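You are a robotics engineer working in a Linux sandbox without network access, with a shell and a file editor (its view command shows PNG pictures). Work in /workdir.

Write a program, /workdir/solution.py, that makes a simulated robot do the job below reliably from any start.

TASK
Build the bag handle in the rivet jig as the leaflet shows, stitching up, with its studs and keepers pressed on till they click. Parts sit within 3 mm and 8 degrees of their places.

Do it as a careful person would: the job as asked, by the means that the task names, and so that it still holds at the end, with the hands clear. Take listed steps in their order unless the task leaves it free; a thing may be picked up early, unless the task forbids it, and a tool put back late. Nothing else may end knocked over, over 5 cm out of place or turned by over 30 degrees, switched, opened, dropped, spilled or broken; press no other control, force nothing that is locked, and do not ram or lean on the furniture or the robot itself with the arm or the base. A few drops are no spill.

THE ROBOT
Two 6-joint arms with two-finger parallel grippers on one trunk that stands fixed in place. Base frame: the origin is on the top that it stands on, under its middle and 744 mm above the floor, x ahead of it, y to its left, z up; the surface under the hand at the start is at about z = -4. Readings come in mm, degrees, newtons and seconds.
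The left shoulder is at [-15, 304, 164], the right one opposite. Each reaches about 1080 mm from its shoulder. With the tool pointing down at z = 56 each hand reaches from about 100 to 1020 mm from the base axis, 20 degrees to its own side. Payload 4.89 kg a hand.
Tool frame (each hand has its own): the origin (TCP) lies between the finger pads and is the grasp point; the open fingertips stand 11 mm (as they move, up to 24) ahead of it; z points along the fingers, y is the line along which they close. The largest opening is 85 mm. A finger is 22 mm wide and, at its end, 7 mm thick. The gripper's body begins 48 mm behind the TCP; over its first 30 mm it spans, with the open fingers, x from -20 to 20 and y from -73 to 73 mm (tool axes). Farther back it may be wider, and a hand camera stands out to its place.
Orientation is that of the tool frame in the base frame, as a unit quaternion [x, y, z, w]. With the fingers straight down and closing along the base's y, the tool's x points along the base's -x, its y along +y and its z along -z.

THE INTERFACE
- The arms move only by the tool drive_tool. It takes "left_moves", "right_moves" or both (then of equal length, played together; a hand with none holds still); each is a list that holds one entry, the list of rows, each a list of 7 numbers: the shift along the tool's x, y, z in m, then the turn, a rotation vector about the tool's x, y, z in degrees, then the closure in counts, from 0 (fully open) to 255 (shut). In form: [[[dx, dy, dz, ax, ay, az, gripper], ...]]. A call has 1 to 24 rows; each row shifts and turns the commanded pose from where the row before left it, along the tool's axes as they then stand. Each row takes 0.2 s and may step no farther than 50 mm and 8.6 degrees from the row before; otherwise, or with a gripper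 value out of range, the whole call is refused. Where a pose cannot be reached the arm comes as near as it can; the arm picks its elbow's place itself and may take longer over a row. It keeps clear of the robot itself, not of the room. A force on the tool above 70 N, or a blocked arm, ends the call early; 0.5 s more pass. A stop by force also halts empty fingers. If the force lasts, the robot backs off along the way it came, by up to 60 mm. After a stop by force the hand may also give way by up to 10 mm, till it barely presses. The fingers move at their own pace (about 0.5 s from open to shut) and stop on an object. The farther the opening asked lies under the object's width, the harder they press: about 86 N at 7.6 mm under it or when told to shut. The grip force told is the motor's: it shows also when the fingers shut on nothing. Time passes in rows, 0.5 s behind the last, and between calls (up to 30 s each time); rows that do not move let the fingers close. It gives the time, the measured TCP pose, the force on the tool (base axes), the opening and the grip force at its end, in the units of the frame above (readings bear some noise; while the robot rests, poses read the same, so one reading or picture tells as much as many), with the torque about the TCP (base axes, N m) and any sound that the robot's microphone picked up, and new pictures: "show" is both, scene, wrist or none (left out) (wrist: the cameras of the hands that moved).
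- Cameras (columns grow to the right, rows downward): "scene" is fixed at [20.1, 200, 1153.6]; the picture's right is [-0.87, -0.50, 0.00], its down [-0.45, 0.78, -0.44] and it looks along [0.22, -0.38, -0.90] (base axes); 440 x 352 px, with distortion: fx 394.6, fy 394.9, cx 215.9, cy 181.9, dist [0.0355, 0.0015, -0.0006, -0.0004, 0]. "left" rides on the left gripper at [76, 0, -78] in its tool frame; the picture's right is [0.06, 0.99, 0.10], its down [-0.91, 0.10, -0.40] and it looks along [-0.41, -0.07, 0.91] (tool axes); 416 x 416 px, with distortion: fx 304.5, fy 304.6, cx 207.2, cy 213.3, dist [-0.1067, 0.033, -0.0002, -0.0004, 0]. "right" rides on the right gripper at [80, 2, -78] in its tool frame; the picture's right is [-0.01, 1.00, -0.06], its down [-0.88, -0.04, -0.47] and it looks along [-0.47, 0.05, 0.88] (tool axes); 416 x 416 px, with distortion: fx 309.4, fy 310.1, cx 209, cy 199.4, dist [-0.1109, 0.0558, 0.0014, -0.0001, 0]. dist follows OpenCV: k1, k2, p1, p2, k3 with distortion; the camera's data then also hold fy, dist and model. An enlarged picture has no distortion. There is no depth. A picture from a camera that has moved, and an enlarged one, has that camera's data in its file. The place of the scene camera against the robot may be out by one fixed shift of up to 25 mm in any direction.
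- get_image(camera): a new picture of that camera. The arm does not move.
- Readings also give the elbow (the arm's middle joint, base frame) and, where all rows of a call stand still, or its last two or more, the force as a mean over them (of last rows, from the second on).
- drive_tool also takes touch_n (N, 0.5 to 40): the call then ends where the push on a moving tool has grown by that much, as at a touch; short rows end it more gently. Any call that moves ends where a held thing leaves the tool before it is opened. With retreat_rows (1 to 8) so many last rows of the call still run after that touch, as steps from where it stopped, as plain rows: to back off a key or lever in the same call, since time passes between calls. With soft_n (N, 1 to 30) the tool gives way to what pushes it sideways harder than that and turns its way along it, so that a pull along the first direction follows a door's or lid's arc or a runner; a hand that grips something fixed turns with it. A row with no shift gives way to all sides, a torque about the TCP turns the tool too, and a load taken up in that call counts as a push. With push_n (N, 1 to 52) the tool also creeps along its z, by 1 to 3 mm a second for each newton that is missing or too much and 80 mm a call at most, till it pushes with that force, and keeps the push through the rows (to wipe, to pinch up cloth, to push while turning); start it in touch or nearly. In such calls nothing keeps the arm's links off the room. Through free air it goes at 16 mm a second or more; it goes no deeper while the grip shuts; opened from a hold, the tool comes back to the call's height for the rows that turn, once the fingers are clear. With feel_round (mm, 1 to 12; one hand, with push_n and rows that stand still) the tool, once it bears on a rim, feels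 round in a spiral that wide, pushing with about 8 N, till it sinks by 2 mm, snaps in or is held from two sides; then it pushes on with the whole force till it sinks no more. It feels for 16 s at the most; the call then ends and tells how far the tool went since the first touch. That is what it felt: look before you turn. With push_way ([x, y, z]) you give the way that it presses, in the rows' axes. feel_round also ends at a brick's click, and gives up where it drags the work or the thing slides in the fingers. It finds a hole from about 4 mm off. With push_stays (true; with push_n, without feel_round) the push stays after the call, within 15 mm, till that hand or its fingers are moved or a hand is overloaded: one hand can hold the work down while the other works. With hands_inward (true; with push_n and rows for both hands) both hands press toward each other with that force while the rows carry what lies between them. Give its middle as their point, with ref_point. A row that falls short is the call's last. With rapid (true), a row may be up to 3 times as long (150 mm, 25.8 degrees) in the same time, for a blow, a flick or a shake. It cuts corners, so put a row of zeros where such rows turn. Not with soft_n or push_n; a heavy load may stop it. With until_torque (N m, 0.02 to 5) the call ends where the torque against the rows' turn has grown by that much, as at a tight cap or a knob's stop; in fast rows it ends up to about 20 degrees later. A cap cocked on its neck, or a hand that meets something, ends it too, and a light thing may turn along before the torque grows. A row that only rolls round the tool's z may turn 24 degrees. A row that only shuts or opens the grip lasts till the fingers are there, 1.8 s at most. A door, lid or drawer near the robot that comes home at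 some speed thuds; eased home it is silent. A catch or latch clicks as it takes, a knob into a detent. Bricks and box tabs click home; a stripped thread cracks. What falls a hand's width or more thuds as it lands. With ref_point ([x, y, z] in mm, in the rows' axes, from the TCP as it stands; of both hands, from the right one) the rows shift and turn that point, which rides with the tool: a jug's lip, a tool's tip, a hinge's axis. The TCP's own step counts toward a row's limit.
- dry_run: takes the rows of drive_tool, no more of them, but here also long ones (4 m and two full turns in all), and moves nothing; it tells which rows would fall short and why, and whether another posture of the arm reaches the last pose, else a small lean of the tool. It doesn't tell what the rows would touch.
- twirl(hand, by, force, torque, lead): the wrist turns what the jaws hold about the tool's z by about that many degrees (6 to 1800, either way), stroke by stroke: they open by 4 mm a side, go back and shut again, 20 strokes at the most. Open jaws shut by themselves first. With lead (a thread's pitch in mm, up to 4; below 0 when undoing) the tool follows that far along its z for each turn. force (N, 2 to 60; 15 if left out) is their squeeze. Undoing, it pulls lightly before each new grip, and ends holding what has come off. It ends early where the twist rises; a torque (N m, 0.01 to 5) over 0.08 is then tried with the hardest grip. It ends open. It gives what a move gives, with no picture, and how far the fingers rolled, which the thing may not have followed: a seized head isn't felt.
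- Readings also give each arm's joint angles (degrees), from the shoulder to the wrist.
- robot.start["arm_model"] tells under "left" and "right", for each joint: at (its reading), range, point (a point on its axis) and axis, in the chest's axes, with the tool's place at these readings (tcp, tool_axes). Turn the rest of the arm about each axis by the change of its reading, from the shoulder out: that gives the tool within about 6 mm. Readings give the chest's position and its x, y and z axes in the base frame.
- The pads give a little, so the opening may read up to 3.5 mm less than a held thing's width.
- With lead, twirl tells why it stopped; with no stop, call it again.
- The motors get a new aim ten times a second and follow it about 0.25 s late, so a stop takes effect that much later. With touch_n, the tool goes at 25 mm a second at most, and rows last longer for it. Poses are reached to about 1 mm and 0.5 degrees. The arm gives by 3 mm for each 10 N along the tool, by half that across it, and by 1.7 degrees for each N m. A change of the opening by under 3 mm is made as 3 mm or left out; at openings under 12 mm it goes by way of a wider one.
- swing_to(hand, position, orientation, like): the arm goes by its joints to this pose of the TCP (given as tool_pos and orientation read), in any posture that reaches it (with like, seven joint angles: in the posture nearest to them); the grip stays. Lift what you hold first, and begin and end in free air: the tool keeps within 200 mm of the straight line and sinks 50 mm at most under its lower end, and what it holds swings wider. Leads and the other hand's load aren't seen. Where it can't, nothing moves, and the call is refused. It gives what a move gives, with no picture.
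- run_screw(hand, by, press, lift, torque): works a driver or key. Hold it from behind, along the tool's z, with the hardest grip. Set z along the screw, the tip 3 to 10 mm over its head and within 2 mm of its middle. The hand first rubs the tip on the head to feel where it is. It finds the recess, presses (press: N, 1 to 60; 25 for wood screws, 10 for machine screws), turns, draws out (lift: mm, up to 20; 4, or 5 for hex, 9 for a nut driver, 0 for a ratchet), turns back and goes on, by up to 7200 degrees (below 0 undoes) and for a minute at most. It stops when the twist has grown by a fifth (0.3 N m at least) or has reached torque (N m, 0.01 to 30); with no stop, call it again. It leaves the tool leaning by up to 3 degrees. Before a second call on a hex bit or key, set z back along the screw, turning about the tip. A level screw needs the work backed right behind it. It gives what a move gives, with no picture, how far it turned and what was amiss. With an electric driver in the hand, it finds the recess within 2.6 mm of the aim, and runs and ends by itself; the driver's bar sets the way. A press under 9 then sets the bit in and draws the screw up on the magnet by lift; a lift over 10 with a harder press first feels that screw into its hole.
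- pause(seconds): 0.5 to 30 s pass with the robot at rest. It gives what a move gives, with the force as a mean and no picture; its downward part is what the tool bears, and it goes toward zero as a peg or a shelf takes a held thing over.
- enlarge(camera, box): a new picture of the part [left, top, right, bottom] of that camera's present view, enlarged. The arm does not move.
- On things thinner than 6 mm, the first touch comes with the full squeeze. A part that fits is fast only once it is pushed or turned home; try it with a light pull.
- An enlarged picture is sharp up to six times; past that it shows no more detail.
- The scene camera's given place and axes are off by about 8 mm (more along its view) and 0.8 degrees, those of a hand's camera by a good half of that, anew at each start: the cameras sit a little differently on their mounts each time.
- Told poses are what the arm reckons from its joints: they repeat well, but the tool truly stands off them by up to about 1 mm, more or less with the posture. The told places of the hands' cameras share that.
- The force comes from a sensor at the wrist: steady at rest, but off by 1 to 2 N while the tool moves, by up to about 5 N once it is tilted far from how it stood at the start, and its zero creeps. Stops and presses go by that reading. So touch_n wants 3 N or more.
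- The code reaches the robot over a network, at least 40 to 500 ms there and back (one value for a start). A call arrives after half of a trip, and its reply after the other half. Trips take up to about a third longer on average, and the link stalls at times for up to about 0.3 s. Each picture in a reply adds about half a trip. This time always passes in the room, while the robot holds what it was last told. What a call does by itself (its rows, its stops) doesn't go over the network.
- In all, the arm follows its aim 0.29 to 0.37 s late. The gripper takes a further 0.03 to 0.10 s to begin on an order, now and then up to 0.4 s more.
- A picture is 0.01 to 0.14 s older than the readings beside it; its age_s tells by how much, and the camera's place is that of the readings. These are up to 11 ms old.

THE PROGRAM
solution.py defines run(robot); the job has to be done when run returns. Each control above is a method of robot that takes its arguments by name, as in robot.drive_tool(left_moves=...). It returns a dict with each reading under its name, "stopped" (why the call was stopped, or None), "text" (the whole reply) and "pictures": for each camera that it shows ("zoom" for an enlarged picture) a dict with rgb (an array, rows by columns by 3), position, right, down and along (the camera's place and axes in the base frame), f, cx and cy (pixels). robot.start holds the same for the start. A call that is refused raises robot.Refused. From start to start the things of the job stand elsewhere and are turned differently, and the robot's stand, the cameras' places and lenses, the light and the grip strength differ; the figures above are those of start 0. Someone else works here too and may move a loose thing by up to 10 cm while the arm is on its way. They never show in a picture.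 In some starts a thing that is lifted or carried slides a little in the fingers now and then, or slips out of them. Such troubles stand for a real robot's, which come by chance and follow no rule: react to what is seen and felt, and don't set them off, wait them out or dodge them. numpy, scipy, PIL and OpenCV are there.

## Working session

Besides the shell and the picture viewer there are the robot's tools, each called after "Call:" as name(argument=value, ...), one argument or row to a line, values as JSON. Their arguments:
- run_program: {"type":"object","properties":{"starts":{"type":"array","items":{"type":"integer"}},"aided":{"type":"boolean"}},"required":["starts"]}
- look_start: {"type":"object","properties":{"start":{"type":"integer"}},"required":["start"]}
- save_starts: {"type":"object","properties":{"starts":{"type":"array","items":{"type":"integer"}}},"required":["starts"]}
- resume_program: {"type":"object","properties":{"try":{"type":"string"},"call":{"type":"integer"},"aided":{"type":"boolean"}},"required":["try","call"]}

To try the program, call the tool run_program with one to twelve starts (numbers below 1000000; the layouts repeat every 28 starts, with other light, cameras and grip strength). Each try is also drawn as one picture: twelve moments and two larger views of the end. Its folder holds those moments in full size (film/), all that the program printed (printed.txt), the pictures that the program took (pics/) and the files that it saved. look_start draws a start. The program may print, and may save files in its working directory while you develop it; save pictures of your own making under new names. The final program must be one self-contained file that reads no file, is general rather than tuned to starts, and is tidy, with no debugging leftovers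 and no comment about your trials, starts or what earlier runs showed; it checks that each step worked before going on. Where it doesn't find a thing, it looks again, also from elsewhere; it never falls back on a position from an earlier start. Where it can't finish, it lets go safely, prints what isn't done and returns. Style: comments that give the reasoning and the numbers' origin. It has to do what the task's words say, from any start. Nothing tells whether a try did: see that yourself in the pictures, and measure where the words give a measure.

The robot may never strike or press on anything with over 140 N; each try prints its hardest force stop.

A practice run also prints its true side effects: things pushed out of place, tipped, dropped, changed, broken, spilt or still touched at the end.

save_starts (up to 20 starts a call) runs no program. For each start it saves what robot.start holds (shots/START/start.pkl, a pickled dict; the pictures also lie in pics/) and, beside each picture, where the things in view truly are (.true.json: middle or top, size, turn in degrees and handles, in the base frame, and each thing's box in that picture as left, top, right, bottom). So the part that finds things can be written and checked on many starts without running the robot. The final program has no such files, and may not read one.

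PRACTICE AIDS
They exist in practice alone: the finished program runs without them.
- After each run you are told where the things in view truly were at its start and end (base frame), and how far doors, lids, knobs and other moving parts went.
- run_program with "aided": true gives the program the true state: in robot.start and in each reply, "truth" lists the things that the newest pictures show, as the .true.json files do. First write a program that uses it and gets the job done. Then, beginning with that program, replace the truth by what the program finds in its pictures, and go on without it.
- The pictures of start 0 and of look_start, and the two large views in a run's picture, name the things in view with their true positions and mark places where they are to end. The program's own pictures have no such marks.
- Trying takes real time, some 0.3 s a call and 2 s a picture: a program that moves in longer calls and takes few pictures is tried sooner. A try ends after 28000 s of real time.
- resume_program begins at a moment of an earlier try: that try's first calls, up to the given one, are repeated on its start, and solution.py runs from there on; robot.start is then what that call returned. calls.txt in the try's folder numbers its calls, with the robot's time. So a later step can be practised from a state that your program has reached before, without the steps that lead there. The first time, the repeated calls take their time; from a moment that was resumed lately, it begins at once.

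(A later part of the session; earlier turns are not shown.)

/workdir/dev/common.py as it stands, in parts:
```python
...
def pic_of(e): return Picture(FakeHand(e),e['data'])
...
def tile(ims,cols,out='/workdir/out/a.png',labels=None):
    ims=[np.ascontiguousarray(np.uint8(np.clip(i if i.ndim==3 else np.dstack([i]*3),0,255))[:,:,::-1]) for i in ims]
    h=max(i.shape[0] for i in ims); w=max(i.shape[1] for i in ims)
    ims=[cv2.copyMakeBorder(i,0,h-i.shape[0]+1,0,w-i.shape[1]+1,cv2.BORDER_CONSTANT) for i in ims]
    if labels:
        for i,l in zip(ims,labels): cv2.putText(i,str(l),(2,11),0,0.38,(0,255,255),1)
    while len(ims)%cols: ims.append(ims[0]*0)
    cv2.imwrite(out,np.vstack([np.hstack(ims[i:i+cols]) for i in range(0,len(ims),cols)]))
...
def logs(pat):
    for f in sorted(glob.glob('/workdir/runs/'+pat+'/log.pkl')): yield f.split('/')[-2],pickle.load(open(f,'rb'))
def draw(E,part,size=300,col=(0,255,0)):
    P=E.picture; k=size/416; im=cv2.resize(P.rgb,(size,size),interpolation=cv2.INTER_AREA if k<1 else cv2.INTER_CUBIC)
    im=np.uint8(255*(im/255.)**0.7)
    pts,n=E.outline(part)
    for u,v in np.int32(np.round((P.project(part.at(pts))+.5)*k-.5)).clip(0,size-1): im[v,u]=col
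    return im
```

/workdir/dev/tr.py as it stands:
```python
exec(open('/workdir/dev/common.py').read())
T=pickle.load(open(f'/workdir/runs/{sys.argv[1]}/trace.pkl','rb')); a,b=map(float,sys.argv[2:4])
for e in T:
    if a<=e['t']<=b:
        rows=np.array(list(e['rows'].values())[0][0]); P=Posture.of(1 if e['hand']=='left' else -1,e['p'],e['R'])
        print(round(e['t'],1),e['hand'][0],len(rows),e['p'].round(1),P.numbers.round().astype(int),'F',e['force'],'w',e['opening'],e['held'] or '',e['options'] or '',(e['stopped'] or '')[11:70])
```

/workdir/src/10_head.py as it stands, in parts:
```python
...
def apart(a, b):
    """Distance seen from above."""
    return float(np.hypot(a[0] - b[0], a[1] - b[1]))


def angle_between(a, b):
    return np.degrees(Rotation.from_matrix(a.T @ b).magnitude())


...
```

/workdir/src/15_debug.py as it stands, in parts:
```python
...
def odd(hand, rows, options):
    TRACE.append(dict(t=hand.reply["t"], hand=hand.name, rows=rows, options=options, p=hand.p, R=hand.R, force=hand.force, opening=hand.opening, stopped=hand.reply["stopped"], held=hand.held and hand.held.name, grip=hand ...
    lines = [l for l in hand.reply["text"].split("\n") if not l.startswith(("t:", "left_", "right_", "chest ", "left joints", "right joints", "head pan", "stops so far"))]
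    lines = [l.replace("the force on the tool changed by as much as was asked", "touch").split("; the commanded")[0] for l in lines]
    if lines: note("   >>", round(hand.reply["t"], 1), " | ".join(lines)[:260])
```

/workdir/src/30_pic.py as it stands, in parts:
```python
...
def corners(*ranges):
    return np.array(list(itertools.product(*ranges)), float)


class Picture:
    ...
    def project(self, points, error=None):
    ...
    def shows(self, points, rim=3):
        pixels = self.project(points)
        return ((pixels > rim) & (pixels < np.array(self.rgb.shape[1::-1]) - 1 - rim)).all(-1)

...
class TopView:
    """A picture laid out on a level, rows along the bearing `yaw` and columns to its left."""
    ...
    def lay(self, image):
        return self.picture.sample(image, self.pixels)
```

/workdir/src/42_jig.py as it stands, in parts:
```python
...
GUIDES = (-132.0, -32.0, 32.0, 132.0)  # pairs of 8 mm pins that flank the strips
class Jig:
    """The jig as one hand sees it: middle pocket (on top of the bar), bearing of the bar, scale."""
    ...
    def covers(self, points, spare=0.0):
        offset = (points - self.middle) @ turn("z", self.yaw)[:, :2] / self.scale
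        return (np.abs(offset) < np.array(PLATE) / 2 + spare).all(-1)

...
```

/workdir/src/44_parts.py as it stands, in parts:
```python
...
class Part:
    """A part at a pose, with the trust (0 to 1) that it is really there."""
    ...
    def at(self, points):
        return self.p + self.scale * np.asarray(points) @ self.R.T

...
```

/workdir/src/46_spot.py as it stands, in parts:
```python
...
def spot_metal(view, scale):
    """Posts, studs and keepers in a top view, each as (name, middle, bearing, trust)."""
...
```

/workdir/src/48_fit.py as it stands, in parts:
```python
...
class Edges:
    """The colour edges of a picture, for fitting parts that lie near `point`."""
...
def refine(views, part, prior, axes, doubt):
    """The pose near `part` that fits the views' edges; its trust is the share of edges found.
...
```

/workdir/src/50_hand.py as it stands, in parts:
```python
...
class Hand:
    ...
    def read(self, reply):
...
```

View /workdir/out/a.png

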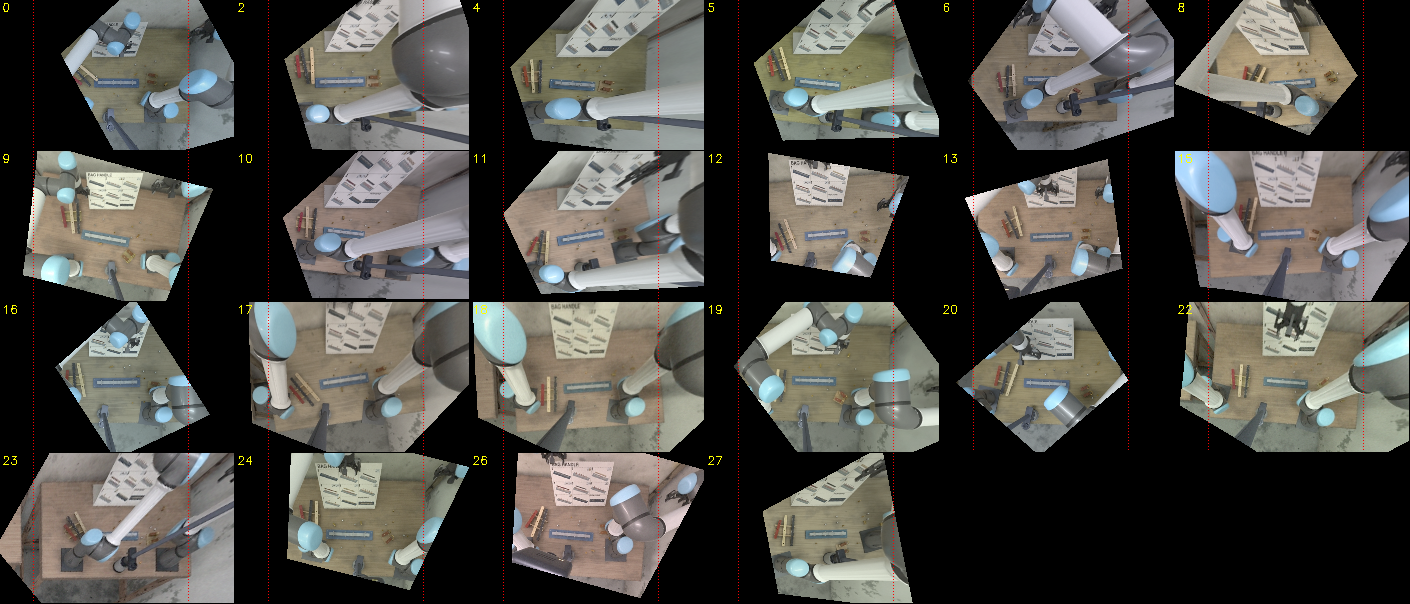

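```bash
cd /workdir && python3 dev/tr.py 019_start3 466 476; for s in 0 2 3 4 5 6 7; do grep -v ">>" runs/019_start$s/notes.txt | grep -A3 "^hover tab" | grep -E "grip|held" | cut -c1-110; done; for s in 4 6 7; do echo == $s; grep -v -E "head pan.*\]$|hardest at [0-9]+ N$" runs/019_start$s/notes.txt | grep -B5 -A2 MISHAP | cut -c1-170; done; echo == 5;  grep -v ">>" runs/019_start5/notes.txt | grep -E "keeper|no way" | head -12 | cut -c1-150
```

```text
466.7 r 3 [ 411.8 -295.6   94.7] [  2 349 337   0  90  19] F [ 0.3 -0.4  0.4] w 37.6   
468.8 r 4 [ 413.1 -293.6   55.3] [  1 349 297   0  90  22] F [ 0.3 -0.7  0.7] w 37.6   
470.5 r 4 [ 413.  -293.8   39. ] [  1 350 281   0  90  22] F [ 0.3 -0.8  1.5] w 38.0  {'touch_n': 8} 
471.7 r 1 [ 413.4 -293.3   40. ] [  1 350 282   0  90  21] F [ 1.4 -0.8  5.5] w 25.2   
473.2 r 3 [ 413.  -293.6   46.2] [  1 351 288   0  90  21] F [ 0.2 -0.6  0. ] w 25.2 tab  
474.7 r 3 [ 412.4 -293.7  105.4] [  1 349 347   0  90  21] F [ 0.2 -0.7  0.2] w 25.2 tab  
  grip [ 0.03  0.52 -0.21] w 0.14 24.9 [ 0.  -0.9  0. ] [-9.62 -0.05 21.31]
held 56 [-9.48 -0.09 21.35] [ 0.14 -0.09  0.04] [ 0.   -0.38 -0.13] trust 0.85 w 25.4
  grip [0.35 0.34 0.23] w 0.14 24.7 [-0.3 -0.6  0.1] [-9.38 -0.21 21.8 ]
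held 60 [-9.82 -0.05 21.83] [-0.44 -0.05  0.03] [-0.01  0.06  0.19] trust 0.84 w 25.4
  grip [-0.05  0.05  0.28] w 0.15 24.6 [-0.8  0.6  0.8] [-9.62  0.16 21.63]
held 57 [-9.71  0.06 21.48] [-0.09  0.06 -0.15] [ 0.01  0.68 -0.28] trust 0.8 w 26.9
  grip [0.05 0.24 0.17] w 0.15 24.3 [-0.4  0.7  0.6] [-9.68  0.06 21.58]
held 61 [-9.91 -0.09 21.41] [-0.23 -0.09 -0.17] [ 0.01  0.46 -0.37] trust 0.85 w 26.9
  grip [0.43 0.26 1.87] w -0.04 19.4 [ 1.4 -0.8  5.5] [-8.8 -0.5 23.4]
held 62 [-8.18  0.66 23.68] [0.61 0.66 0.28] [ 0.    0.24 -0.19] trust 0.46 w 25.2
  grip [-0.02  0.28 -0.07] w -0.04 18.7 [ 0.2 -0.5  0.8] [-9.34 -0.08 21.44]
held 66 [-9.59  0.27 20.97] [-0.24  0.27 -0.48] [-0.   -1.21 -0.05] trust 0.79 w 25.2
  grip [ 0.01 -0.4  -0.85] w 0.13 16.4 [-0.1  0.1  0.5] [ 8.47  0.28 20.77]
held 57 [ 8.38 -0.12 20.81] [-0.09 -0.12  0.04] [-0.01 -0.4  -0.19] trust 0.78 w 24.8
  grip [ 0.69 -0.26 -0.2 ] w 0.13 16.8 [0.  0.1 0.4] [ 8.89  0.84 21.39]
held 61 [ 9.55  0.09 21.62] [0.66 0.09 0.24] [0.02 0.17 0.29] trust 0.84 w 24.8
  grip [ 0.13 -0.29  0.59] w 0.18 27.9 [ 0.3 -0.3  0.8] [-8.81 -0.17 22.14]
held 60 [-8.81 -0.02 22.18] [-0.   -0.02  0.04] [0.01 0.63 0.14] trust 0.93 w 25.3
  grip [ 0.56 -0.16 -0.02] w 0.18 27.4 [0.  0.  0.6] [-9.01 -0.73 21.5 ]
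held 64 [-9.42 -0.05 21.48] [-0.42 -0.05 -0.02] [ 0.01  0.69 -0.05] trust 0.87 w 25.3
  grip [ 0.49  0.18 -0.83] w 0.2 18.8 [-0.6  1.5  0.6] [ 9.17  0.21 20.84]
held 107 [ 9.22 -0.31 20.78] [ 0.05 -0.31 -0.06] [ 0.02 -0.32  0.41] trust 0.78 w 24.4
  grip [0.18 0.62 1.01] w -0.1 21.0 [-1.3  1.7  3.9] [ 9.09 -0.35 22.72]
held 111 [ 9.78 -0.51 22.42] [ 0.69 -0.51 -0.3 ] [-0.03 -0.24  0.04] trust 0.85 w 24.1
  grip [-0.35 -0.07 -0.09] w 0.21 17.0 [-0.4 -0.2  0.4] [ 8.62 -0.26 21.56]
held 58 [ 8.91 -0.06 21.85] [ 0.3  -0.06  0.28] [-0.03 -0.33 -0.02] trust 0.69 w 24.8
  grip [0.18 0.14 0.62] w -0.09 20.5 [-0.5  0.  -0.1] [ 9.02  0.07 22.24]
held 63 [ 9.03 -0.02 22.47] [ 0.01 -0.02  0.22] [ 0.01  0.14 -0.02] trust 0.76 w 24.5
== 4
   >> 645.2 hardest press of base, trunk or arm so far: 323 N | stops so far: 2
   >> 646.8 hardest press of base, trunk or arm so far: 323 N | stops so far: 2
   >> 648.2 hardest press of base, trunk or arm so far: 323 N | stops so far: 2
  grip [0.54 0.54 1.58] w -0.7 17.9 [-1.3 -0.2  3.7] [ 5.87  0.75 29.07]
   >> 649.3 hardest press of base, trunk or arm so far: 323 N | stops so far: 2 | stopped in row 3 (right hand): the held thing left the tool
MISHAP the stud is not in the fingers [108.4 -36.2  36.9] 649.3
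   >> 650.4 hardest press of base, trunk or arm so far: 323 N | stops so far: 2
   >> 652.0 hardest press of base, trunk or arm so far: 323 N | stops so far: 2
== 6
   >> 198.0 hardest press of base, trunk or arm so far: 138 N | stops so far: 11
   >> 199.6 hardest press of base, trunk or arm so far: 138 N | stops so far: 11
   >> 200.7 hardest press of base, trunk or arm so far: 138 N | stops so far: 11
  grip [ 0.23  0.35 -0.77] w -3.61 0.1 [-0.3 -0.4  0.5] [ 4.12  0.37 32.7 ]
   >> 202.0 hardest press of base, trunk or arm so far: 138 N | stops so far: 11
MISHAP the post is not in the fingers [  33.9 -196.9   41. ] 202.0
   >> 202.9 hardest press of base, trunk or arm so far: 138 N | stops so far: 11
   >> 204.4 hardest press of base, trunk or arm so far: 138 N | stops so far: 11
== 7
inspect 65 tab [274.2  113.1   19.16] [-0.15  0.39  1.55] 0.01 trust 0.73
hover black [268.68 313.98  11.5 ] left -57 25 (180, 0) t 525.8
inspect 66 black [268.45 320.16   9.24] [-0.23  6.18 -2.25] -1.23 trust 1.0
   >> 530.7 stopped in row 4 (left hand): touch
  bumped [0.57 0.36 1.64] [-0.4  0.4  0.9]
MISHAP something lies in the way of the black [323.9 315.8  86. ] 532.5
hover black [277.86 319.92  11.5 ] left -57 25 (180, 0) t 543.0
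inspect 69 black [268.47 319.93   9.51] [-9.38  0.01 -1.98] -1.25 trust 1.0
== 5
hover keeper [ 494.71 -223.25    1.32] right 0 31.2 (180, 0) t 874.0
inspect 91 keeper [ 493.16 -224.62    1.53] [-1.54 -1.37  0.21] -0.29 trust 0.94
PLACE keeper [0.63 0.06 2.87] [-0.5  0.8  1. ] True
inspect 94 keeper [286.76  27.17  23.09] [0.82 1.04 0.17] -0.06 trust 0.77
```

```bash
cd /workdir && sed -i 's/"head pan", "stops so far"))/"head pan", "stops so far", "hardest press"))/' src/15_debug.py; grep -v ">>" runs/019_start6/notes.txt | grep -B3 -A3 MISHAP | cut -c1-150;  grep -v ">>" runs/019_start4/notes.txt | grep -B3 -A6 MISHAP | cut -c1-150;  grep -v ">>" runs/019_start5/notes.txt | tail -42 | cut -c1-100 | awk 'NR%3==0'; grep -v ">>" runs/019_start3/notes.txt | grep -B4 MISHAP | cut -c1-150; cat > dev/cmd.py <<'E'
exec(open('/workdir/dev/common.py').read())
one=[];two=[]
for f in sorted(glob.glob(f'/workdir/runs/{sys.argv[1]}/trace.pkl')):
    T=pickle.load(open(f,'rb'))
    for h in ('left','right'):
        H=[e for e in T if e['hand']==h]; ch=[]
        for a,e in zip(H,H[1:]):
            rows=np.array(list(e['rows'].values())[0][0]); p,R=a['p'],a['R']; L=np.abs(rows[:,:3]).sum()*1000
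            if L==0 and not e['options']: continue
            for r in rows: p=p+R@r[:3]*1000; R=R@Rotation.from_rotvec(r[3:6],degrees=True).as_matrix()
            ok=all(not x['stopped'] and 'push_n' not in x['options'] and np.abs(x['force']).max()<1.4 for x in (a,e)) and L<100
            ch.append(e['p']-p if ok else None)
        for a,b in zip(ch,ch[1:]):
            if a is not None and b is not None: one.append(np.r_[a,b])
one=np.array(one); print(len(one),one.mean(0),one.std(0),(one[:,:3]+one[:,3:]).std(0),[np.corrcoef(one[:,i],one[:,i+3])[0,1].round(2) for i in range(3)])
E
python3 dev/cmd.py '019*'
```

```text
hover post [  37.71 -197.83    0.01] left 0 5.8 (140, 0) t 196.3
inspect 28 post [  36.64 -199.42   -0.  ] [-1.07 -1.59 -0.01] 0.0 trust 0.91
  grip [ 0.23  0.35 -0.77] w -3.61 0.1 [-0.3 -0.4  0.5] [ 4.12  0.37 32.7 ]
MISHAP the post is not in the fingers [  33.9 -196.9   41. ] 202.0
hover post [190.71 126.17   0.01] left 0 5.8 (180, 0) t 207.7
inspect 30 post [189.42 127.95   0.03] [-1.29  1.78  0.02] -0.0 trust 0.9
  grip [ 0.08  0.05 -0.1 ] w -0.01 72.0 [-0.1 -0.3  0.6] [ 3.92  0.03 33.37]
hover stud [105.8  -32.61   1.06] right 0 15 (120, 16) t 643.3
inspect 80 stud [106.59 -34.27   1.06] [ 0.79 -1.66 -0.01] -0.0 trust 0.77
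  grip [0.54 0.54 1.58] w -0.7 17.9 [-1.3 -0.2  3.7] [ 5.87  0.75 29.07]
MISHAP the stud is not in the fingers [108.4 -36.2  36.9] 649.3
hover stud [ 62.99 -50.24   1.06] right 0 15 (140, 24) t 657.8
inspect 83 stud [ 61.6  -48.87   1.02] [-1.39  1.37 -0.04] 0.0 trust 0.44
hover stud [439.87 213.81   1.06] left 0 15 (340, 0) t 664.2
inspect 85 stud [441.74 213.81   0.98] [ 1.87  0.   -0.09] -0.0 trust 0.91
  grip [ 0.36 -0.61 -0.34] w -0.4 18.0 [-1.  -0.6  0.6] [ 0.5   0.46 25.52]
held 86 [ 0.92 -0.16 25.34] [ 0.42 -0.16 -0.18] [ 0.    0.09 -0.  ] trust 0.95 w 14.4
view right [581.91 198.8  267.5 ] 8 268
view left [537.93 327.19 257.96] 8 237
view left [545.76 346.61 244.76] 7 215
view left [592.35 331.96 296.61] 8 213
view left [496.35 396.32 263.17] 8 213
view left [509.3  415.94 284.78] 8 213
view left [598.97 345.49 309.42] 9 213
view right [614.67 197.6  318.56] 6 172
view right [592.1   67.45 288.7 ] 6 172
view right [531.36 253.13 305.59] 5 171
view right [622.8  231.95 327.44] 5 171
view right [587.24 291.62 276.97] 5 171
view right [606.97 128.15 288.52] 6 171
view right [488.29 273.13 259.39] 6 171
hover tab [ 421.39 -298.66   16.93] right -9 25 (0, 0) t 466.7
inspect 61 tab [ 421.37 -297.04   16.6 ] [-0.03  1.63 -0.34] -1.66 trust 0.88
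  grip [0.43 0.26 1.87] w -0.04 19.4 [ 1.4 -0.8  5.5] [-8.8 -0.5 23.4]
held 62 [-8.18  0.66 23.68] [0.61 0.66 0.28] [ 0.    0.24 -0.19] trust 0.46 w 25.2
MISHAP the tab is not in the fingers [ 346.4 -198.4   84.3] 477.8
439 [-0.   -0.01 -0.19  0.02  0.02  0.01] [0.38 0.37 0.89 0.37 0.33 0.43] [0.47 0.42 0.91] [np.float64(-0.23), np.float64(-0.3), np.float64(-0.22)]
```

```bash
cd /workdir && cat > dev/show.py <<'E'
exec(open('/workdir/dev/common.py').read())
size=int(sys.argv[1]); ims=[];lab=[]
for a in sys.argv[2:]:
    if '_' in a: (s,log),=logs(a); continue
    i=int(a); e=log[i]; P=pic_of(e)
    if 'fit' in e: f=Part(*e['fit']); ims.append(draw(Edges(P,f.p),f,size))
    else: ims.append(np.uint8(255*(cv2.resize(P.rgb,(size,size),interpolation=cv2.INTER_AREA)/255.)**.7))
    lab.append(f"{s[9:]}:{i} {e['tag']}")
tile(ims,min(len(ims),1600//size),labels=lab)
E
python3 dev/show.py 300 019_start3 61 62 63 019_start6 28 29 019_start4 80 81 019_start0 69 70 019_start8 47; grep -E "^hover post" runs/019_start6/notes.txt;  grep -E "^hover stud" runs/019_start0/notes.txt
```

```text
hover post [  37.71 -197.83    0.01] left 0 5.8 (140, 0) t 196.3
hover post [190.71 126.17   0.01] left 0 5.8 (180, 0) t 207.7
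hover post [421.93 248.82   0.01] left 0 5.8 (240, 0) t 235.5
hover post [439.95 211.83   0.01] right 0 5.8 (40, 0) t 266.0
hover post [ 254.93 -261.81    0.01] right 0 5.8 (0, 0) t 308.4
hover post [275.77 380.81   0.01] left 0 5.8 (260, 16) t 339.6
hover post [311.21 394.63   0.01] right 0 5.8 (60, 0) t 360.7
hover post [367.55  71.88   0.01] left 0 5.8 (320, 0) t 392.2
hover post [369.23  70.52   0.01] left 0 5.8 (80, 0) t 413.8
hover post [368.44  70.72   0.01] left 0 5.8 (0, 0) t 518.5
hover post [369.83  67.78   0.01] left 0 5.8 (0, 0) t 527.9
hover post [ 181.73 -172.79    0.01] right 0 5.8 (40, 0) t 589.3
hover post [ -21.89 -123.78    0.01] right 0 5.8 (100, 0) t 595.6
hover stud [194.75 -85.43  -2.41] right 0 15 (100, 0) t 427.4
hover stud [ 125.75 -281.93   -2.41] left 0 15 (280, 0) t 456.9
hover stud [ 477.35 -236.33   -2.41] left 0 15 (320, 0) t 484.8
hover stud [ 511.15 -419.62   -2.41] right 0 15 (340, 0) t 519.8
hover stud [ 222.35 -130.58   -2.41] right 0 15 (40, 0) t 556.1
hover stud [366.23 110.04  -2.41] left 0 15 (0, 0) t 602.0
```

View /workdir/out/a.png

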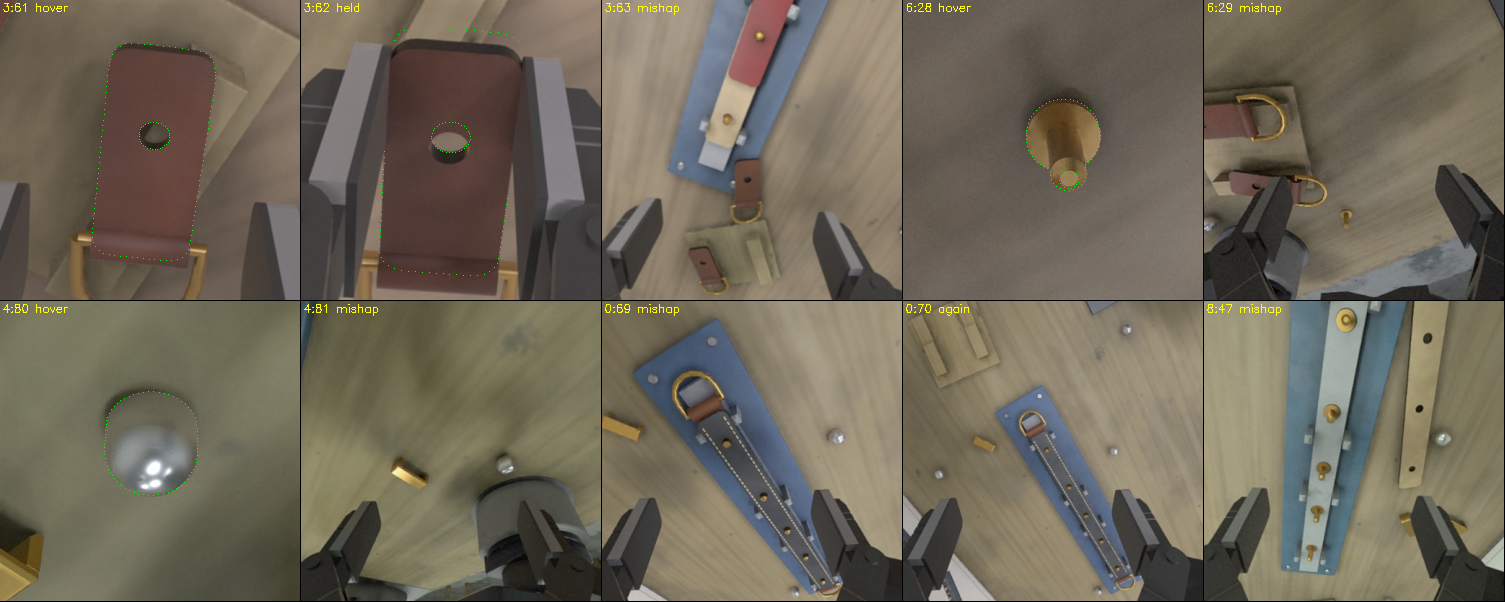

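```bash
cd /workdir && python3 - <<'E'
exec(open('/workdir/dev/common.py').read())
import collections
st=collections.defaultdict(list)
for s,log in logs('01[89]_*'):
    for i,e in enumerate(log):
        if e['tag']=='held':
            f=Part(*e['fit']); p=Part(*e['part']); st[f.name].append(f.trust)
            if f.trust<0.62 or np.linalg.norm(f.p-p.p)>1.3 or angle_between(f.R,p.R)>2.5: print(s,i,f.name,round(f.trust,2),(f.p-p.p)@e['R'],round(angle_between(f.R,p.R),1))
for k,v in st.items(): print(k,len(v),np.percentile(v,(0,10,50)))
E
grep -h -E "^PLACE" runs/019*/notes.txt | python3 -c "
import sys,re,collections
d=collections.defaultdict(list)
for l in sys.stdin: d[l.split()[1]].append(float(re.findall(r'\[(.*?)\]',l)[0].split()[2]))
for k,v in d.items(): print(k,sorted(round(x,1) for x in v))"; for s in 0 2 4 5 6 7; do echo $s $(grep -A1 "heard" runs/019_start$s/notes.txt | grep -v -E "heard|--" | awk '{print $1 $2}' | sed 's/\[.*//'); done; grep -h -o "heard: [a-z ,]*" runs/019*/notes.txt | sort | uniq -c;  grep -v ">>" runs/019_start5/notes.txt | grep -E "^(hover|view)" | head -32 | cut -c1-50 | paste - - 
```

```text
018_start1 93 keeper 0.54 [-0.5   0.06  0.19] 0.5
018_start1 94 keeper 0.56 [ 0.1  -0.12  0.18] 0.1
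019_start0 92 keeper 0.49 [0.67 0.01 0.18] 0.5
019_start0 96 keeper 0.75 [ 0.28 -0.14  0.31] 2.8
019_start3 62 tab 0.46 [0.61 0.66 0.28] 0.3
019_start6 143 keeper 0.53 [-0.32 -0.44 -0.14] 0.7
019_start7 54 core 0.24 [-0.45 -0.21  0.02] 0.5
019_start7 55 core 0.39 [-0.5  -0.67  0.07] 1.2
019_start7 94 keeper 0.55 [0.46 0.03 0.24] 0.3
post 90 [0.67 0.87 0.92]
black 14 [0.85 0.87 0.93]
core 16 [0.24 0.65 0.95]
tab 31 [0.46 0.75 0.8 ]
beige 17 [0.76 0.89 0.97]
stud 69 [0.64 0.78 0.92]
keeper 22 [0.49 0.54 0.84]
post [-0.1, 0.2, 0.4, 0.4, 0.5, 0.5, 0.6, 0.7, 0.8, 0.8, 1.0, 1.0, 1.0, 1.0, 1.0, 1.0, 1.1, 1.3, 1.3, 1.6, 1.6, 1.9, 2.5, 2.5, 2.9, 3.0, 3.0, 3.1, 3.2, 3.2, 3.2, 3.2, 3.2, 3.4, 3.4, 3.5, 3.7, 3.8, 4.4, 5.1]
beige [0.2, 0.4, 0.7, 1.0, 1.1, 1.2, 2.5]
core [-1.1, 0.9, 1.1, 1.5, 1.6, 2.0, 2.1]
tab [1.1, 1.2, 1.4, 1.4, 1.6, 1.7, 1.8, 1.9, 1.9, 2.0, 2.4, 3.0, 3.1]
black [-0.4, 0.5, 0.9, 0.9, 1.0, 3.3]
stud [2.2, 2.7, 2.8, 3.1, 3.2, 3.3, 3.3, 3.5, 3.5, 3.6, 3.7, 3.8, 3.8, 4.0, 4.0, 4.1, 5.5, 5.5, 5.8, 5.9, 5.9, 6.0, 6.1, 6.1, 6.2, 6.5, 6.6, 7.1, 7.3]
keeper [2.7, 2.9, 3.0, 3.0, 3.1, 3.1, 3.3, 3.3, 4.9]
0 press14 felt felt press14 press14 pushed press20
2 press20 press35 press35 press35 press35 press35
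4 press8 press8 PLACEstud PLACEstud
5 press35 press35 press20 press35 press35 pushed
6 felt PLACEstud felt felt felt
7 press14 press14 press20 press14 press14 press35
     11 heard: snap
     23 heard: snap 
view right [267.5   22.25 317.79] 291 1009	view right [ 422.21 -343.05  298.77] 212 807
view right [470.51 136.44 269.92] 98 727	view right [ 512.07 -118.91  321.83] 85 628
view left [336.48 413.9  302.15] 60 481	view left [101.77  65.64 268.91] 61 421
view left [141.81   9.31 273.57] 21 398	view right [ 557.91 -502.47  316.58] 22 317
view right [ 304.56 -501.81  281.75] 29 270	hover post [436.73   7.03   1.32] left 0 5.8 (320,
hover post [205.16 114.54   1.32] left 0 5.8 (320,	hover post [ 124.27 -257.89    1.32] left 0 5.8 (2
hover post [379.85  39.73   1.32] left 0 5.8 (320,	hover post [ 428.3  -151.67    1.32] left 0 5.8 (3
hover black [375.28 496.92  18.32] left 0 25 (0, 0	hover core [360.28 550.92  18.32] left 0 25 (0, 0)
hover tab [ 235.92 -163.     18.32] left -9 25 (0,	hover tab [ 294.22 -210.13   18.32] left -9 25 (0,
hover beige [399.28 436.92  18.32] left 0 25 (0, 0	hover stud [424.84  79.07   1.32] left 0 15 (280, 
hover stud [355.09 110.57   1.32] left 0 15 (280, 	hover stud [ 419.79 -304.46    1.32] left 0 15 (28
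hover stud [ 389.   -107.57    1.32] left 0 15 (30	hover stud [ 302.41 -375.33    1.32] right 0 15 (3
hover keeper [ 494.71 -223.25    1.32] right 0 31.	view right [581.91 198.8  267.5 ] 8 268
view right [576.72 -11.59 270.13] 7 263	view left [471.46 576.82 304.98] 7 238
view left [537.93 327.19 257.96] 8 237	view left [108.83 184.13 291.11] 12 220
view left [552.68 399.31 279.29] 9 215	view left [545.76 346.61 244.76] 7 215
```

```bash
cd /workdir && python3 - <<'E'
exec(open('/workdir/dev/common.py').read())
ims=[];lab=[]
for pat,idx in (('019_start7',(53,54,55)),('019_start0',(92,)),('018_start1',(93,))):
    (s,log),=logs(pat)
    for i in idx:
        e=log[i];P=pic_of(e);f=Part(*e['fit']); ims.append(draw(Edges(P,f.p),f,310)); lab.append(i)
(s,log),=logs('019_start5')
for i,e in enumerate(log):
    if e['tag']=='survey' and len(ims)<10:
        P=pic_of(e); c=np.array([447,-109,7.])
        if P.shows(c):
            v=TopView(P,c,60,0.4); ims.append(v.lay(P.rgb)); lab.append(f's5 {i}')
            v=TopView(P,c,100,1.5); print(i,[(n,m.round(),round(t,2)) for n,m,y,t in spot_metal(v,1.0) if apart(m,c)<20])
tile(ims,5,labels=lab)
for f in sorted(glob.glob('runs/019*/trace.pkl')):
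    T=pickle.load(open(f,'rb')); out=[]
    for a,e in zip(T,T[1:]):
        if 'feel_round' in e['options'] and a['p'][2]-e['p'][2]>1.2: out.append(f"{e['hand'][0]}{e['held'][0]}{((e['p']-a['p'])@e['R'])[:2].round(1)}")
    print(f[9:15],*out)
E
grep -v ">>" runs/019_start7/notes.txt | grep -A9 "^hover core" | cut -c1-120
```

```text
22 [('post', array([451., -99.,   7.]), np.float64(0.44)), ('post', array([451., -99.,   7.]), np.float64(0.39))]
25 [('stud', array([ 450., -110.,    7.]), np.float64(0.04)), ('stud', array([ 446., -109.,    7.]), np.float64(0.0))]
95 []
hover core [274.68 379.98  11.5 ] left -57 25 (180, 0) t 418.8
inspect 53 core [274.67 380.2    9.23] [-0.    0.22 -2.27] 1.36 trust 1.0
  grip [0.7  0.31 2.66] w 0.61 17.5 [-1.4 -1.   6.1] [56.56 -0.77 24.36]
held 54 [56.11 -0.21 24.39] [-0.45 -0.21  0.02] [-0.    0.09 -0.48] trust 0.24 w 25.2
held 55 [55.61 -0.88 24.46] [-0.5  -0.67  0.07] [ 0.    1.24 -0.16] trust 0.39 w 25.2
PLACE core [ 0.39  0.31 -1.09] [-0.1  0.2  1.8] False
after
inspect 56 core [280.55  -5.94  17.89] [ 0.03 -0.52  0.65] 0.17 trust 0.88
hover tab [ 267.86 -243.69   11.5 ] right -9 25 (180, 0) t 449.7
inspect 57 tab [ 271.34 -243.45   10.07] [ 3.48  0.25 -1.43] -4.83 trust 0.84Traceback (most recent call last):
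  File "<stdin>", line 13, in <module>
  File "/workdir/src/46_spot.py", line 21, in spot_metal
    tints, camera = view.colours - wood_colour(view), view.picture.pose()[0]
                                   ~~~~~~~~~~~^^^^^^
  File "/workdir/src/46_spot.py", line 16, in wood_colour
    return np.median(cells[np.abs(cells[:, 1] - np.percentile(cells[:, 1], 70)) < 0.08], 0)
                                                ~~~~~~~~~~~~~^^^^^^^^^^^^^^^^^
    return _quantile_unchecked(
        a, q, axis, out, overwrite_input, method, keepdims, weights)
    return _ureduce(a,
                    func=_quantile_ureduce_func,
    ...<5 lines>...
                    overwrite_input=overwrite_input,
                    method=method)
    r = func(a, **kwargs)
    result = _quantile(arr,
                       quantiles=q,
    ...<2 lines>...
                       out=out,
                       weights=wgt)
    slices_having_nans = np.isnan(arr[-1, ...])
                                  ~~~^^^^^^^^^
IndexError: index -1 is out of bounds for axis 0 with size 0
```

View /workdir/out/a.png

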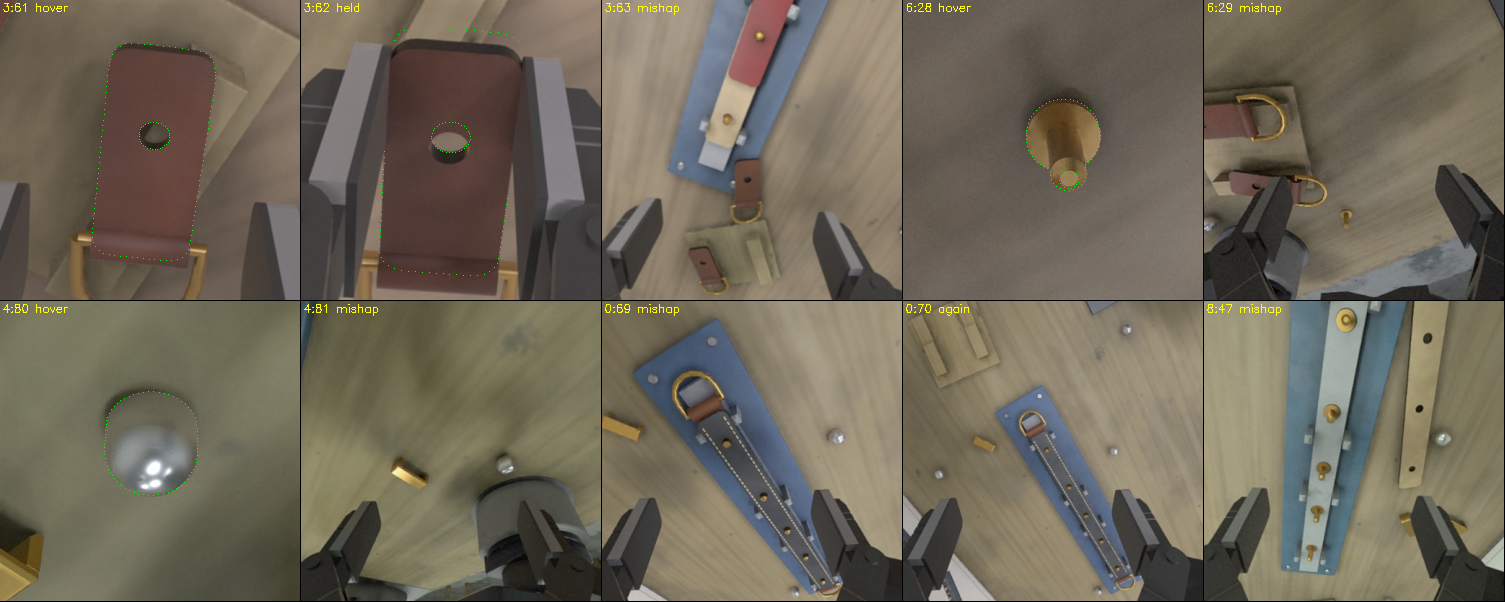

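```bash
cd /workdir && python3 - <<'E'
exec(open('/workdir/dev/common.py').read())
ims=[];lab=[]
for pat,idx in (('019_start7',(53,54,55)),('019_start0',(92,)),('018_start1',(93,))):
    (s,log),=logs(pat)
    for i in idx:
        e=log[i];P=pic_of(e);f=Part(*e['fit']); ims.append(draw(Edges(P,f.p),f,300)); lab.append(i)
(s,log),=logs('019_start5')
for i,e in enumerate(log):
    if e['tag']=='survey' and len(ims)<10:
        P=pic_of(e); c=np.array([447,-109,7.])
        if P.shows(c):
            v=TopView(P,c,60,0.4); ims.append(v.lay(P.rgb)); lab.append(f's5 {i}')
tile(ims,5,labels=lab)
for f in sorted(glob.glob('runs/019*/trace.pkl')):
    T=pickle.load(open(f,'rb')); out=[]
    for a,e in zip(T,T[1:]):
        if 'feel_round' in e['options'] and a['p'][2]-e['p'][2]>1.2: out.append(f"{e['hand'][0]}{e['held'][0]}{((e['p']-a['p'])@e['R'])[:2].round(1)}")
    print(f[9:15],*out)
E
```

```text
start0 lp[1.3 1. ] rp[ 0.4 -1.1] ls[0.8 0.3] rs[-0.3 -0.3] rs[-0.7  0.3]
start2 rp[ 1.8 -0.4] ls[3.  0.7]
start3 rp[1.9 0.7] rp[-0.4 -0.7] rp[-0.8  0.4] rp[ 0.2 -0.7]
start4 lp[0.  0.1] rp[0.2 0.7] rp[ 0.1 -2.2] lp[-0.1 -0.2]
start5 lp[ 0.6 -0.5] lp[ 1.5 -1.5] lp[0.2 0.3] lp[ 2.4 -1.4] ls[ 1.  -0.8] ls[-0.5 -0.3] ls[-1.1 -0.4]
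start6 lp[0.3 0.5] rp[ 0.7 -1.2] rs[-0.1 -0.7] rs[0.8 1.3] rs[ 0.1 -0.1] rs[1.5 0.7]
start7 lp[ 0.5 -0.3] rp[ 1.4 -0.9] rp[ 1.8 -0.8] ls[ 0.3 -1.1] rs[-1.4 -0.5]
start8 lp[0.6 1.5] rp[ 1.8 -0.8] rp[ 1.9 -0.6]
```

View /workdir/out/a.png

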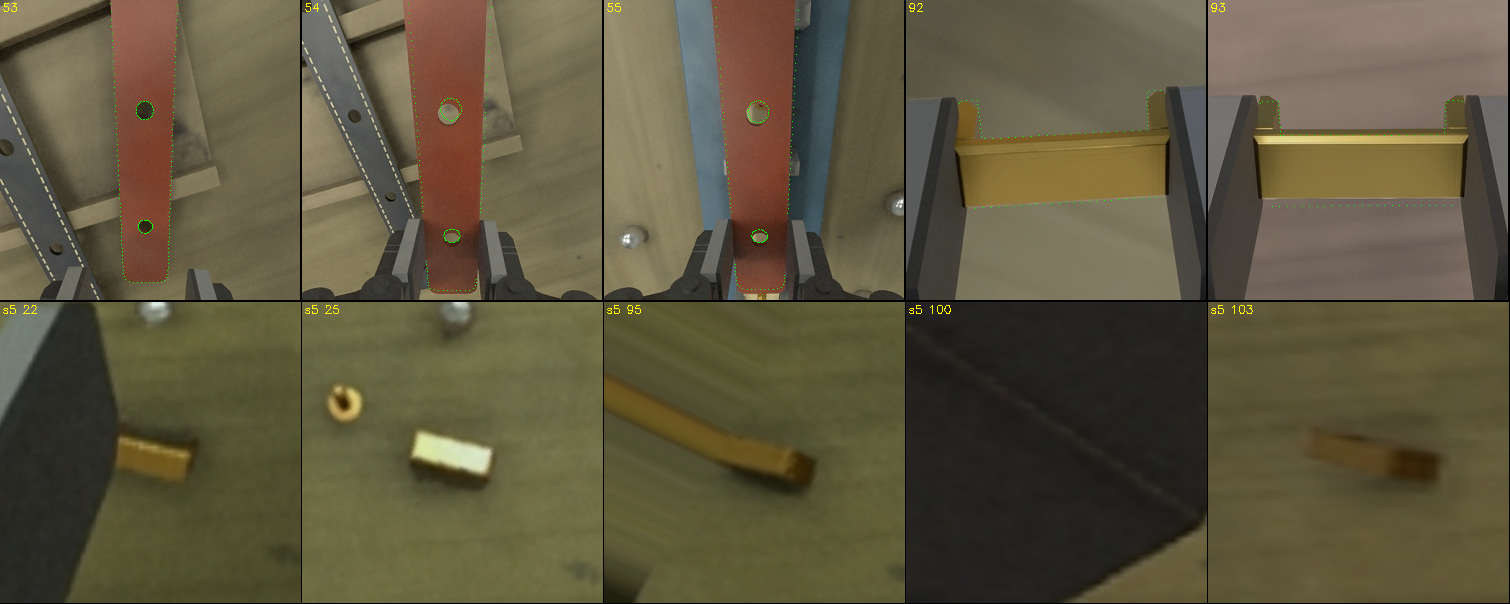

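```bash
cd /workdir && cp -r src src_v1 && cat dev/reach.py dev/sv2.py && python3 - <<'E'
exec(open('/workdir/dev/common.py').read())
import collections
st=collections.defaultdict(list)
for s,log in logs('01[89]_*'):
    for i,e in enumerate(log):
        if e['tag']=='hover':
            f=Part(*e['fit']); J=Jig(e['jig'])
            if f.trust<0.6: continue
            on=J.covers(f.p)
            E=Edges(pic_of(e),f.p); g=refine([E],f,f,f.R,(9,9,10,8,8,0.05 if f.kind.round else 9))
            st[f.name,bool(on)].append(((g.p[2]-(Part(*e['part']).p[2] if on else J.table)),np.degrees(np.arccos(g.R[2,2])),f.trust,g.trust))
for k,v in sorted(st.items()): v=np.array(v); print(k,len(v),'z',v[:,0].mean().round(2),v[:,0].std().round(2),'tilt',np.percentile(v[:,1],(50,100)),'trust',np.percentile(v[:,2],(0,50)),np.percentile(v[:,3],(0,50)))
(s,log),=logs('019_start2'); ims=[]
for e in [e for e in log if e['tag']=='calib'][4:9:2]+[e for e in log if e['tag']=='jig'][-1:]:
    e['error']=[x for x in log if x['hand']==e['hand']][-1]['error']; J=Jig([x for x in log if x['hand']==e['hand']][-1]['jig'])
    P=pic_of(e); im=cv2.resize(P.rgb,(780,780),interpolation=cv2.INTER_CUBIC)
    def box(*r):
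        c=corners(*r); px=(P.project(np.array([J.at(*q) for q in c]))+.5)*780/416-.5
        for a in range(8):
            for b in range(a):
                if (c[a]!=c[b]).sum()==1: cv2.line(im,tuple(np.int32(px[a].round())),tuple(np.int32(px[b].round())),(255,0,0),1)
    box((-160,160),(-11,11),(-14,0))
    for g in GUIDES:
        for y in (-17,17): box((g-4,g+4),(y-4,y+4),(-14,12))
    for x in (-186,186):
        for y in (-29,29): box((x-6,x+6),(y-6,y+6),(-14,-12))
    ims.append(im)
tile([ims[0],ims[3]],2)
E
```

```text
exec(open('/workdir/dev/common.py').read())
class R0: pass
rb=R0(); rb.start=pickle.load(open('shots/0/start.pkl','rb'))
W=Workplace(rb)
SW=(25,0,50,80,110,135,160,-25,-60,-100)
def rests(hand):
    for swing in SW:
        p = ARM_FOOT + 200 * heading(swing) + WRIST_SIDE * heading(swing - 90)
        yield at_height(p * (1, hand.sign, 1), 560), aim(hand.sign * swing)
parks={h.name:[h.body(h.posture(p,R)) for p,R in rests(h)] for h in W.hands}
print([(sw,round(gap(b,MAST)),round((b[:,1]+b[:,3]).max()),round((b[:,0]-b[:,3]).min())) for sw,b in zip(SW,parks['left'])])
print([round(W.left.clearance(W.left.posture(p,R),parks['right'][0])) for p,R in rests(W.left)])
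for s in range(28):
    T=truth_of(s)
    out=[]
    for t in T:
        k=t['name'].split()[-1]
        if k not in('post','stud','keeper','tab','strip'): continue
        c0=np.array(t['centre'],float)
        if k=='tab': c0=c0-28*heading(t['yaw'])
        yaws={'post':range(0,360,20),'stud':range(0,360,20),'keeper':(t['yaw']+90,t['yaw']-90)}.get(k,(t['yaw'],t['yaw']+180))
        op={'post':20,'stud':26,'keeper':45}.get(k,40)
        res={}
        for tilt in (0,8,16,24,32,40):
            best=(-999,)
            for h,y,sg,sh in itertools.product(W.hands,yaws,(1,-1),(0,55,-55,87,-87) if k=='strip' else (0,)):
                    if abs(sh)>60 and 'core' in t['name']: continue
                    c=c0+sh*heading(t['yaw'])
                    R=aim(y,tilt*sg); q=h.posture(c-22*R[:,2],R); q2=h.posture(c-72*R[:,2],R)
                    for i,o in enumerate(parks[h.other.name]):
                        v=round(max(-999,min(h.clearance(q,o,op),h.clearance(q2,o,op))))
                        if v>best[0]+2: best=(v,h.name[0],SW[i],sh)
                        if best[0]>38: break
                    if best[0]>38: break
            res[tilt]=best
            if best[0]>33: break
        if len(res)>2 or (k=='strip' and (len(res)>1 or res[0][3])): out.append(f"{s}  {t['name'][:5]} {k} {c0[:2]} {res}")
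    if out: print(*out,sep='\n')
exec(open('/workdir/dev/common.py').read())
NM={'beige lining strip':'beige','red core strip':'core','stitched black top strip':'black','brown ring tab':'tab','brass rivet post':'post','brass keeper':'keeper','silver dome stud':'stud'}
TP=collections.defaultdict(list);FP=collections.defaultdict(list);miss=[];ims=[];labs=[]
def crop(P,pt,l):
    u,v=np.int32(P.project(np.array(pt,float))); im=cv2.copyMakeBorder(P.rgb,40,40,40,40,0)[max(v,0):v+80,max(u,0):u+80]
    if im.shape[:2]==(80,80): ims.append(cv2.resize(im,(160,160))); labs.append(l)
for s,log,tr in surveys():
    tr=[t for t in tr if t['name'] in NM]
    table=min(t['foot_top_z'][0] for t in tr if 'post' in t['name']); scale=[t['size'][0] for t in tr if 'beige' in t['name']][0]/290
    got=collections.defaultdict(float)
    for i,e in enumerate(log[1:]):
        P=pic_of(e); t0=time.time()
        fp=P.on_level(corners((0,415),(0,415)),table)[:,:2]; lo=fp.min(0).clip((-60,-760),(740,760)); hi=fp.max(0).clip((-60,-760),(740,760))
        F=spot_metal(TopView(P,at_height((lo+hi)/2,table+7),(hi-lo)/2,1.5),scale); t1=time.time()
        F+=spot_leather(TopView(P,at_height((lo+hi)/2,table+22),(hi-lo)/2,3.0),scale); t2=time.time()
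        for n,m,y,tru in F:
            ok=False
            for j,t in enumerate(tr):
                c=np.array(t['centre'],float)-(19.5*heading(t['yaw']) if n=='tab' else 0)
                if NM[t['name']]==n and apart(c,m)<(100 if 'strip' in t['name'] else 20):
                    ok=True; got[j]=max(got[j],tru)
                    dy=abs(wrap(y-t['yaw'],360 if n=='tab' else 180)) if n not in('post','stud') else 0
                    TP[n].append((tru,apart(c,m),dy))
                    if dy>25 and tru>.4: crop(P,m,f'yaw {n} {tru:.2f} {dy:.0f}')
            if not ok:
                FP[n].append(tru)
                if tru>0.3 and n not in ('black','beige'): crop(P,m,f'{s} {n} {tru:.2f}')
    print(s,[(NM[t['name']],t['centre'][:2],round(float(got[j]),2)) for j,t in enumerate(tr) if got[j]<.6],round(t1-t0,2),round(t2-t1,2))
for n in TP:
    a=np.array(TP[n]); print(n,len(a),np.percentile(a[:,0],[5,25,50,90]),np.percentile(a[a[:,0]>.6,1:],[50,95],axis=0).ravel(),'FP',np.sort(FP[n])[::-1][[0,1,3,8,20]])
tile(ims[:60],10,labels=labs)
('beige', False) 9 z 17.01 0.85 tilt [0.26 1.05] trust [1. 1.] [1. 1.]
('beige', True) 8 z 1.29 0.35 tilt [0.39 1.48] trust [0.9  0.92] [0.89 0.92]
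('black', False) 8 z 16.78 0.9 tilt [0.34 0.89] trust [0.89 0.97] [0.89 0.97]
('black', True) 7 z 0.64 0.39 tilt [0.88 1.32] trust [0.69 0.75] [0.69 0.74]
('core', False) 8 z 16.9 0.66 tilt [0.22 0.99] trust [0.95 0.98] [0.95 0.97]
('core', True) 8 z 0.91 0.31 tilt [0.62 2.09] trust [0.87 0.9 ] [0.87 0.9 ]
('keeper', False) 11 z 0.61 0.66 tilt [0.9  3.59] trust [0.69 0.94] [0.73 0.94]
('keeper', True) 11 z 1.89 1.45 tilt [2.47 8.24] trust [0.65 0.73] [0.74 0.89]
('post', False) 46 z -0.61 0.4 tilt [0.56 0.89] trust [0.89 0.93] [0.84 0.92]
('post', True) 45 z 0.1 1.98 tilt [0.43 3.47] trust [0.65 0.8 ] [0.64 0.86]
('stud', False) 36 z -1.02 1.14 tilt [1.82 6.88] trust [0.63 0.87] [0.68 0.87]
('stud', True) 34 z 1.85 0.92 tilt [1.64 5.64] trust [0.67 0.81] [0.69 0.88]
('tab', False) 17 z 16.1 0.54 tilt [0.56 3.32] trust [0.84 0.88] [0.83 0.88]
('tab', True) 15 z 1.27 0.34 tilt [0.47 1.56] trust [0.69 0.77] [0.69 0.78]
```

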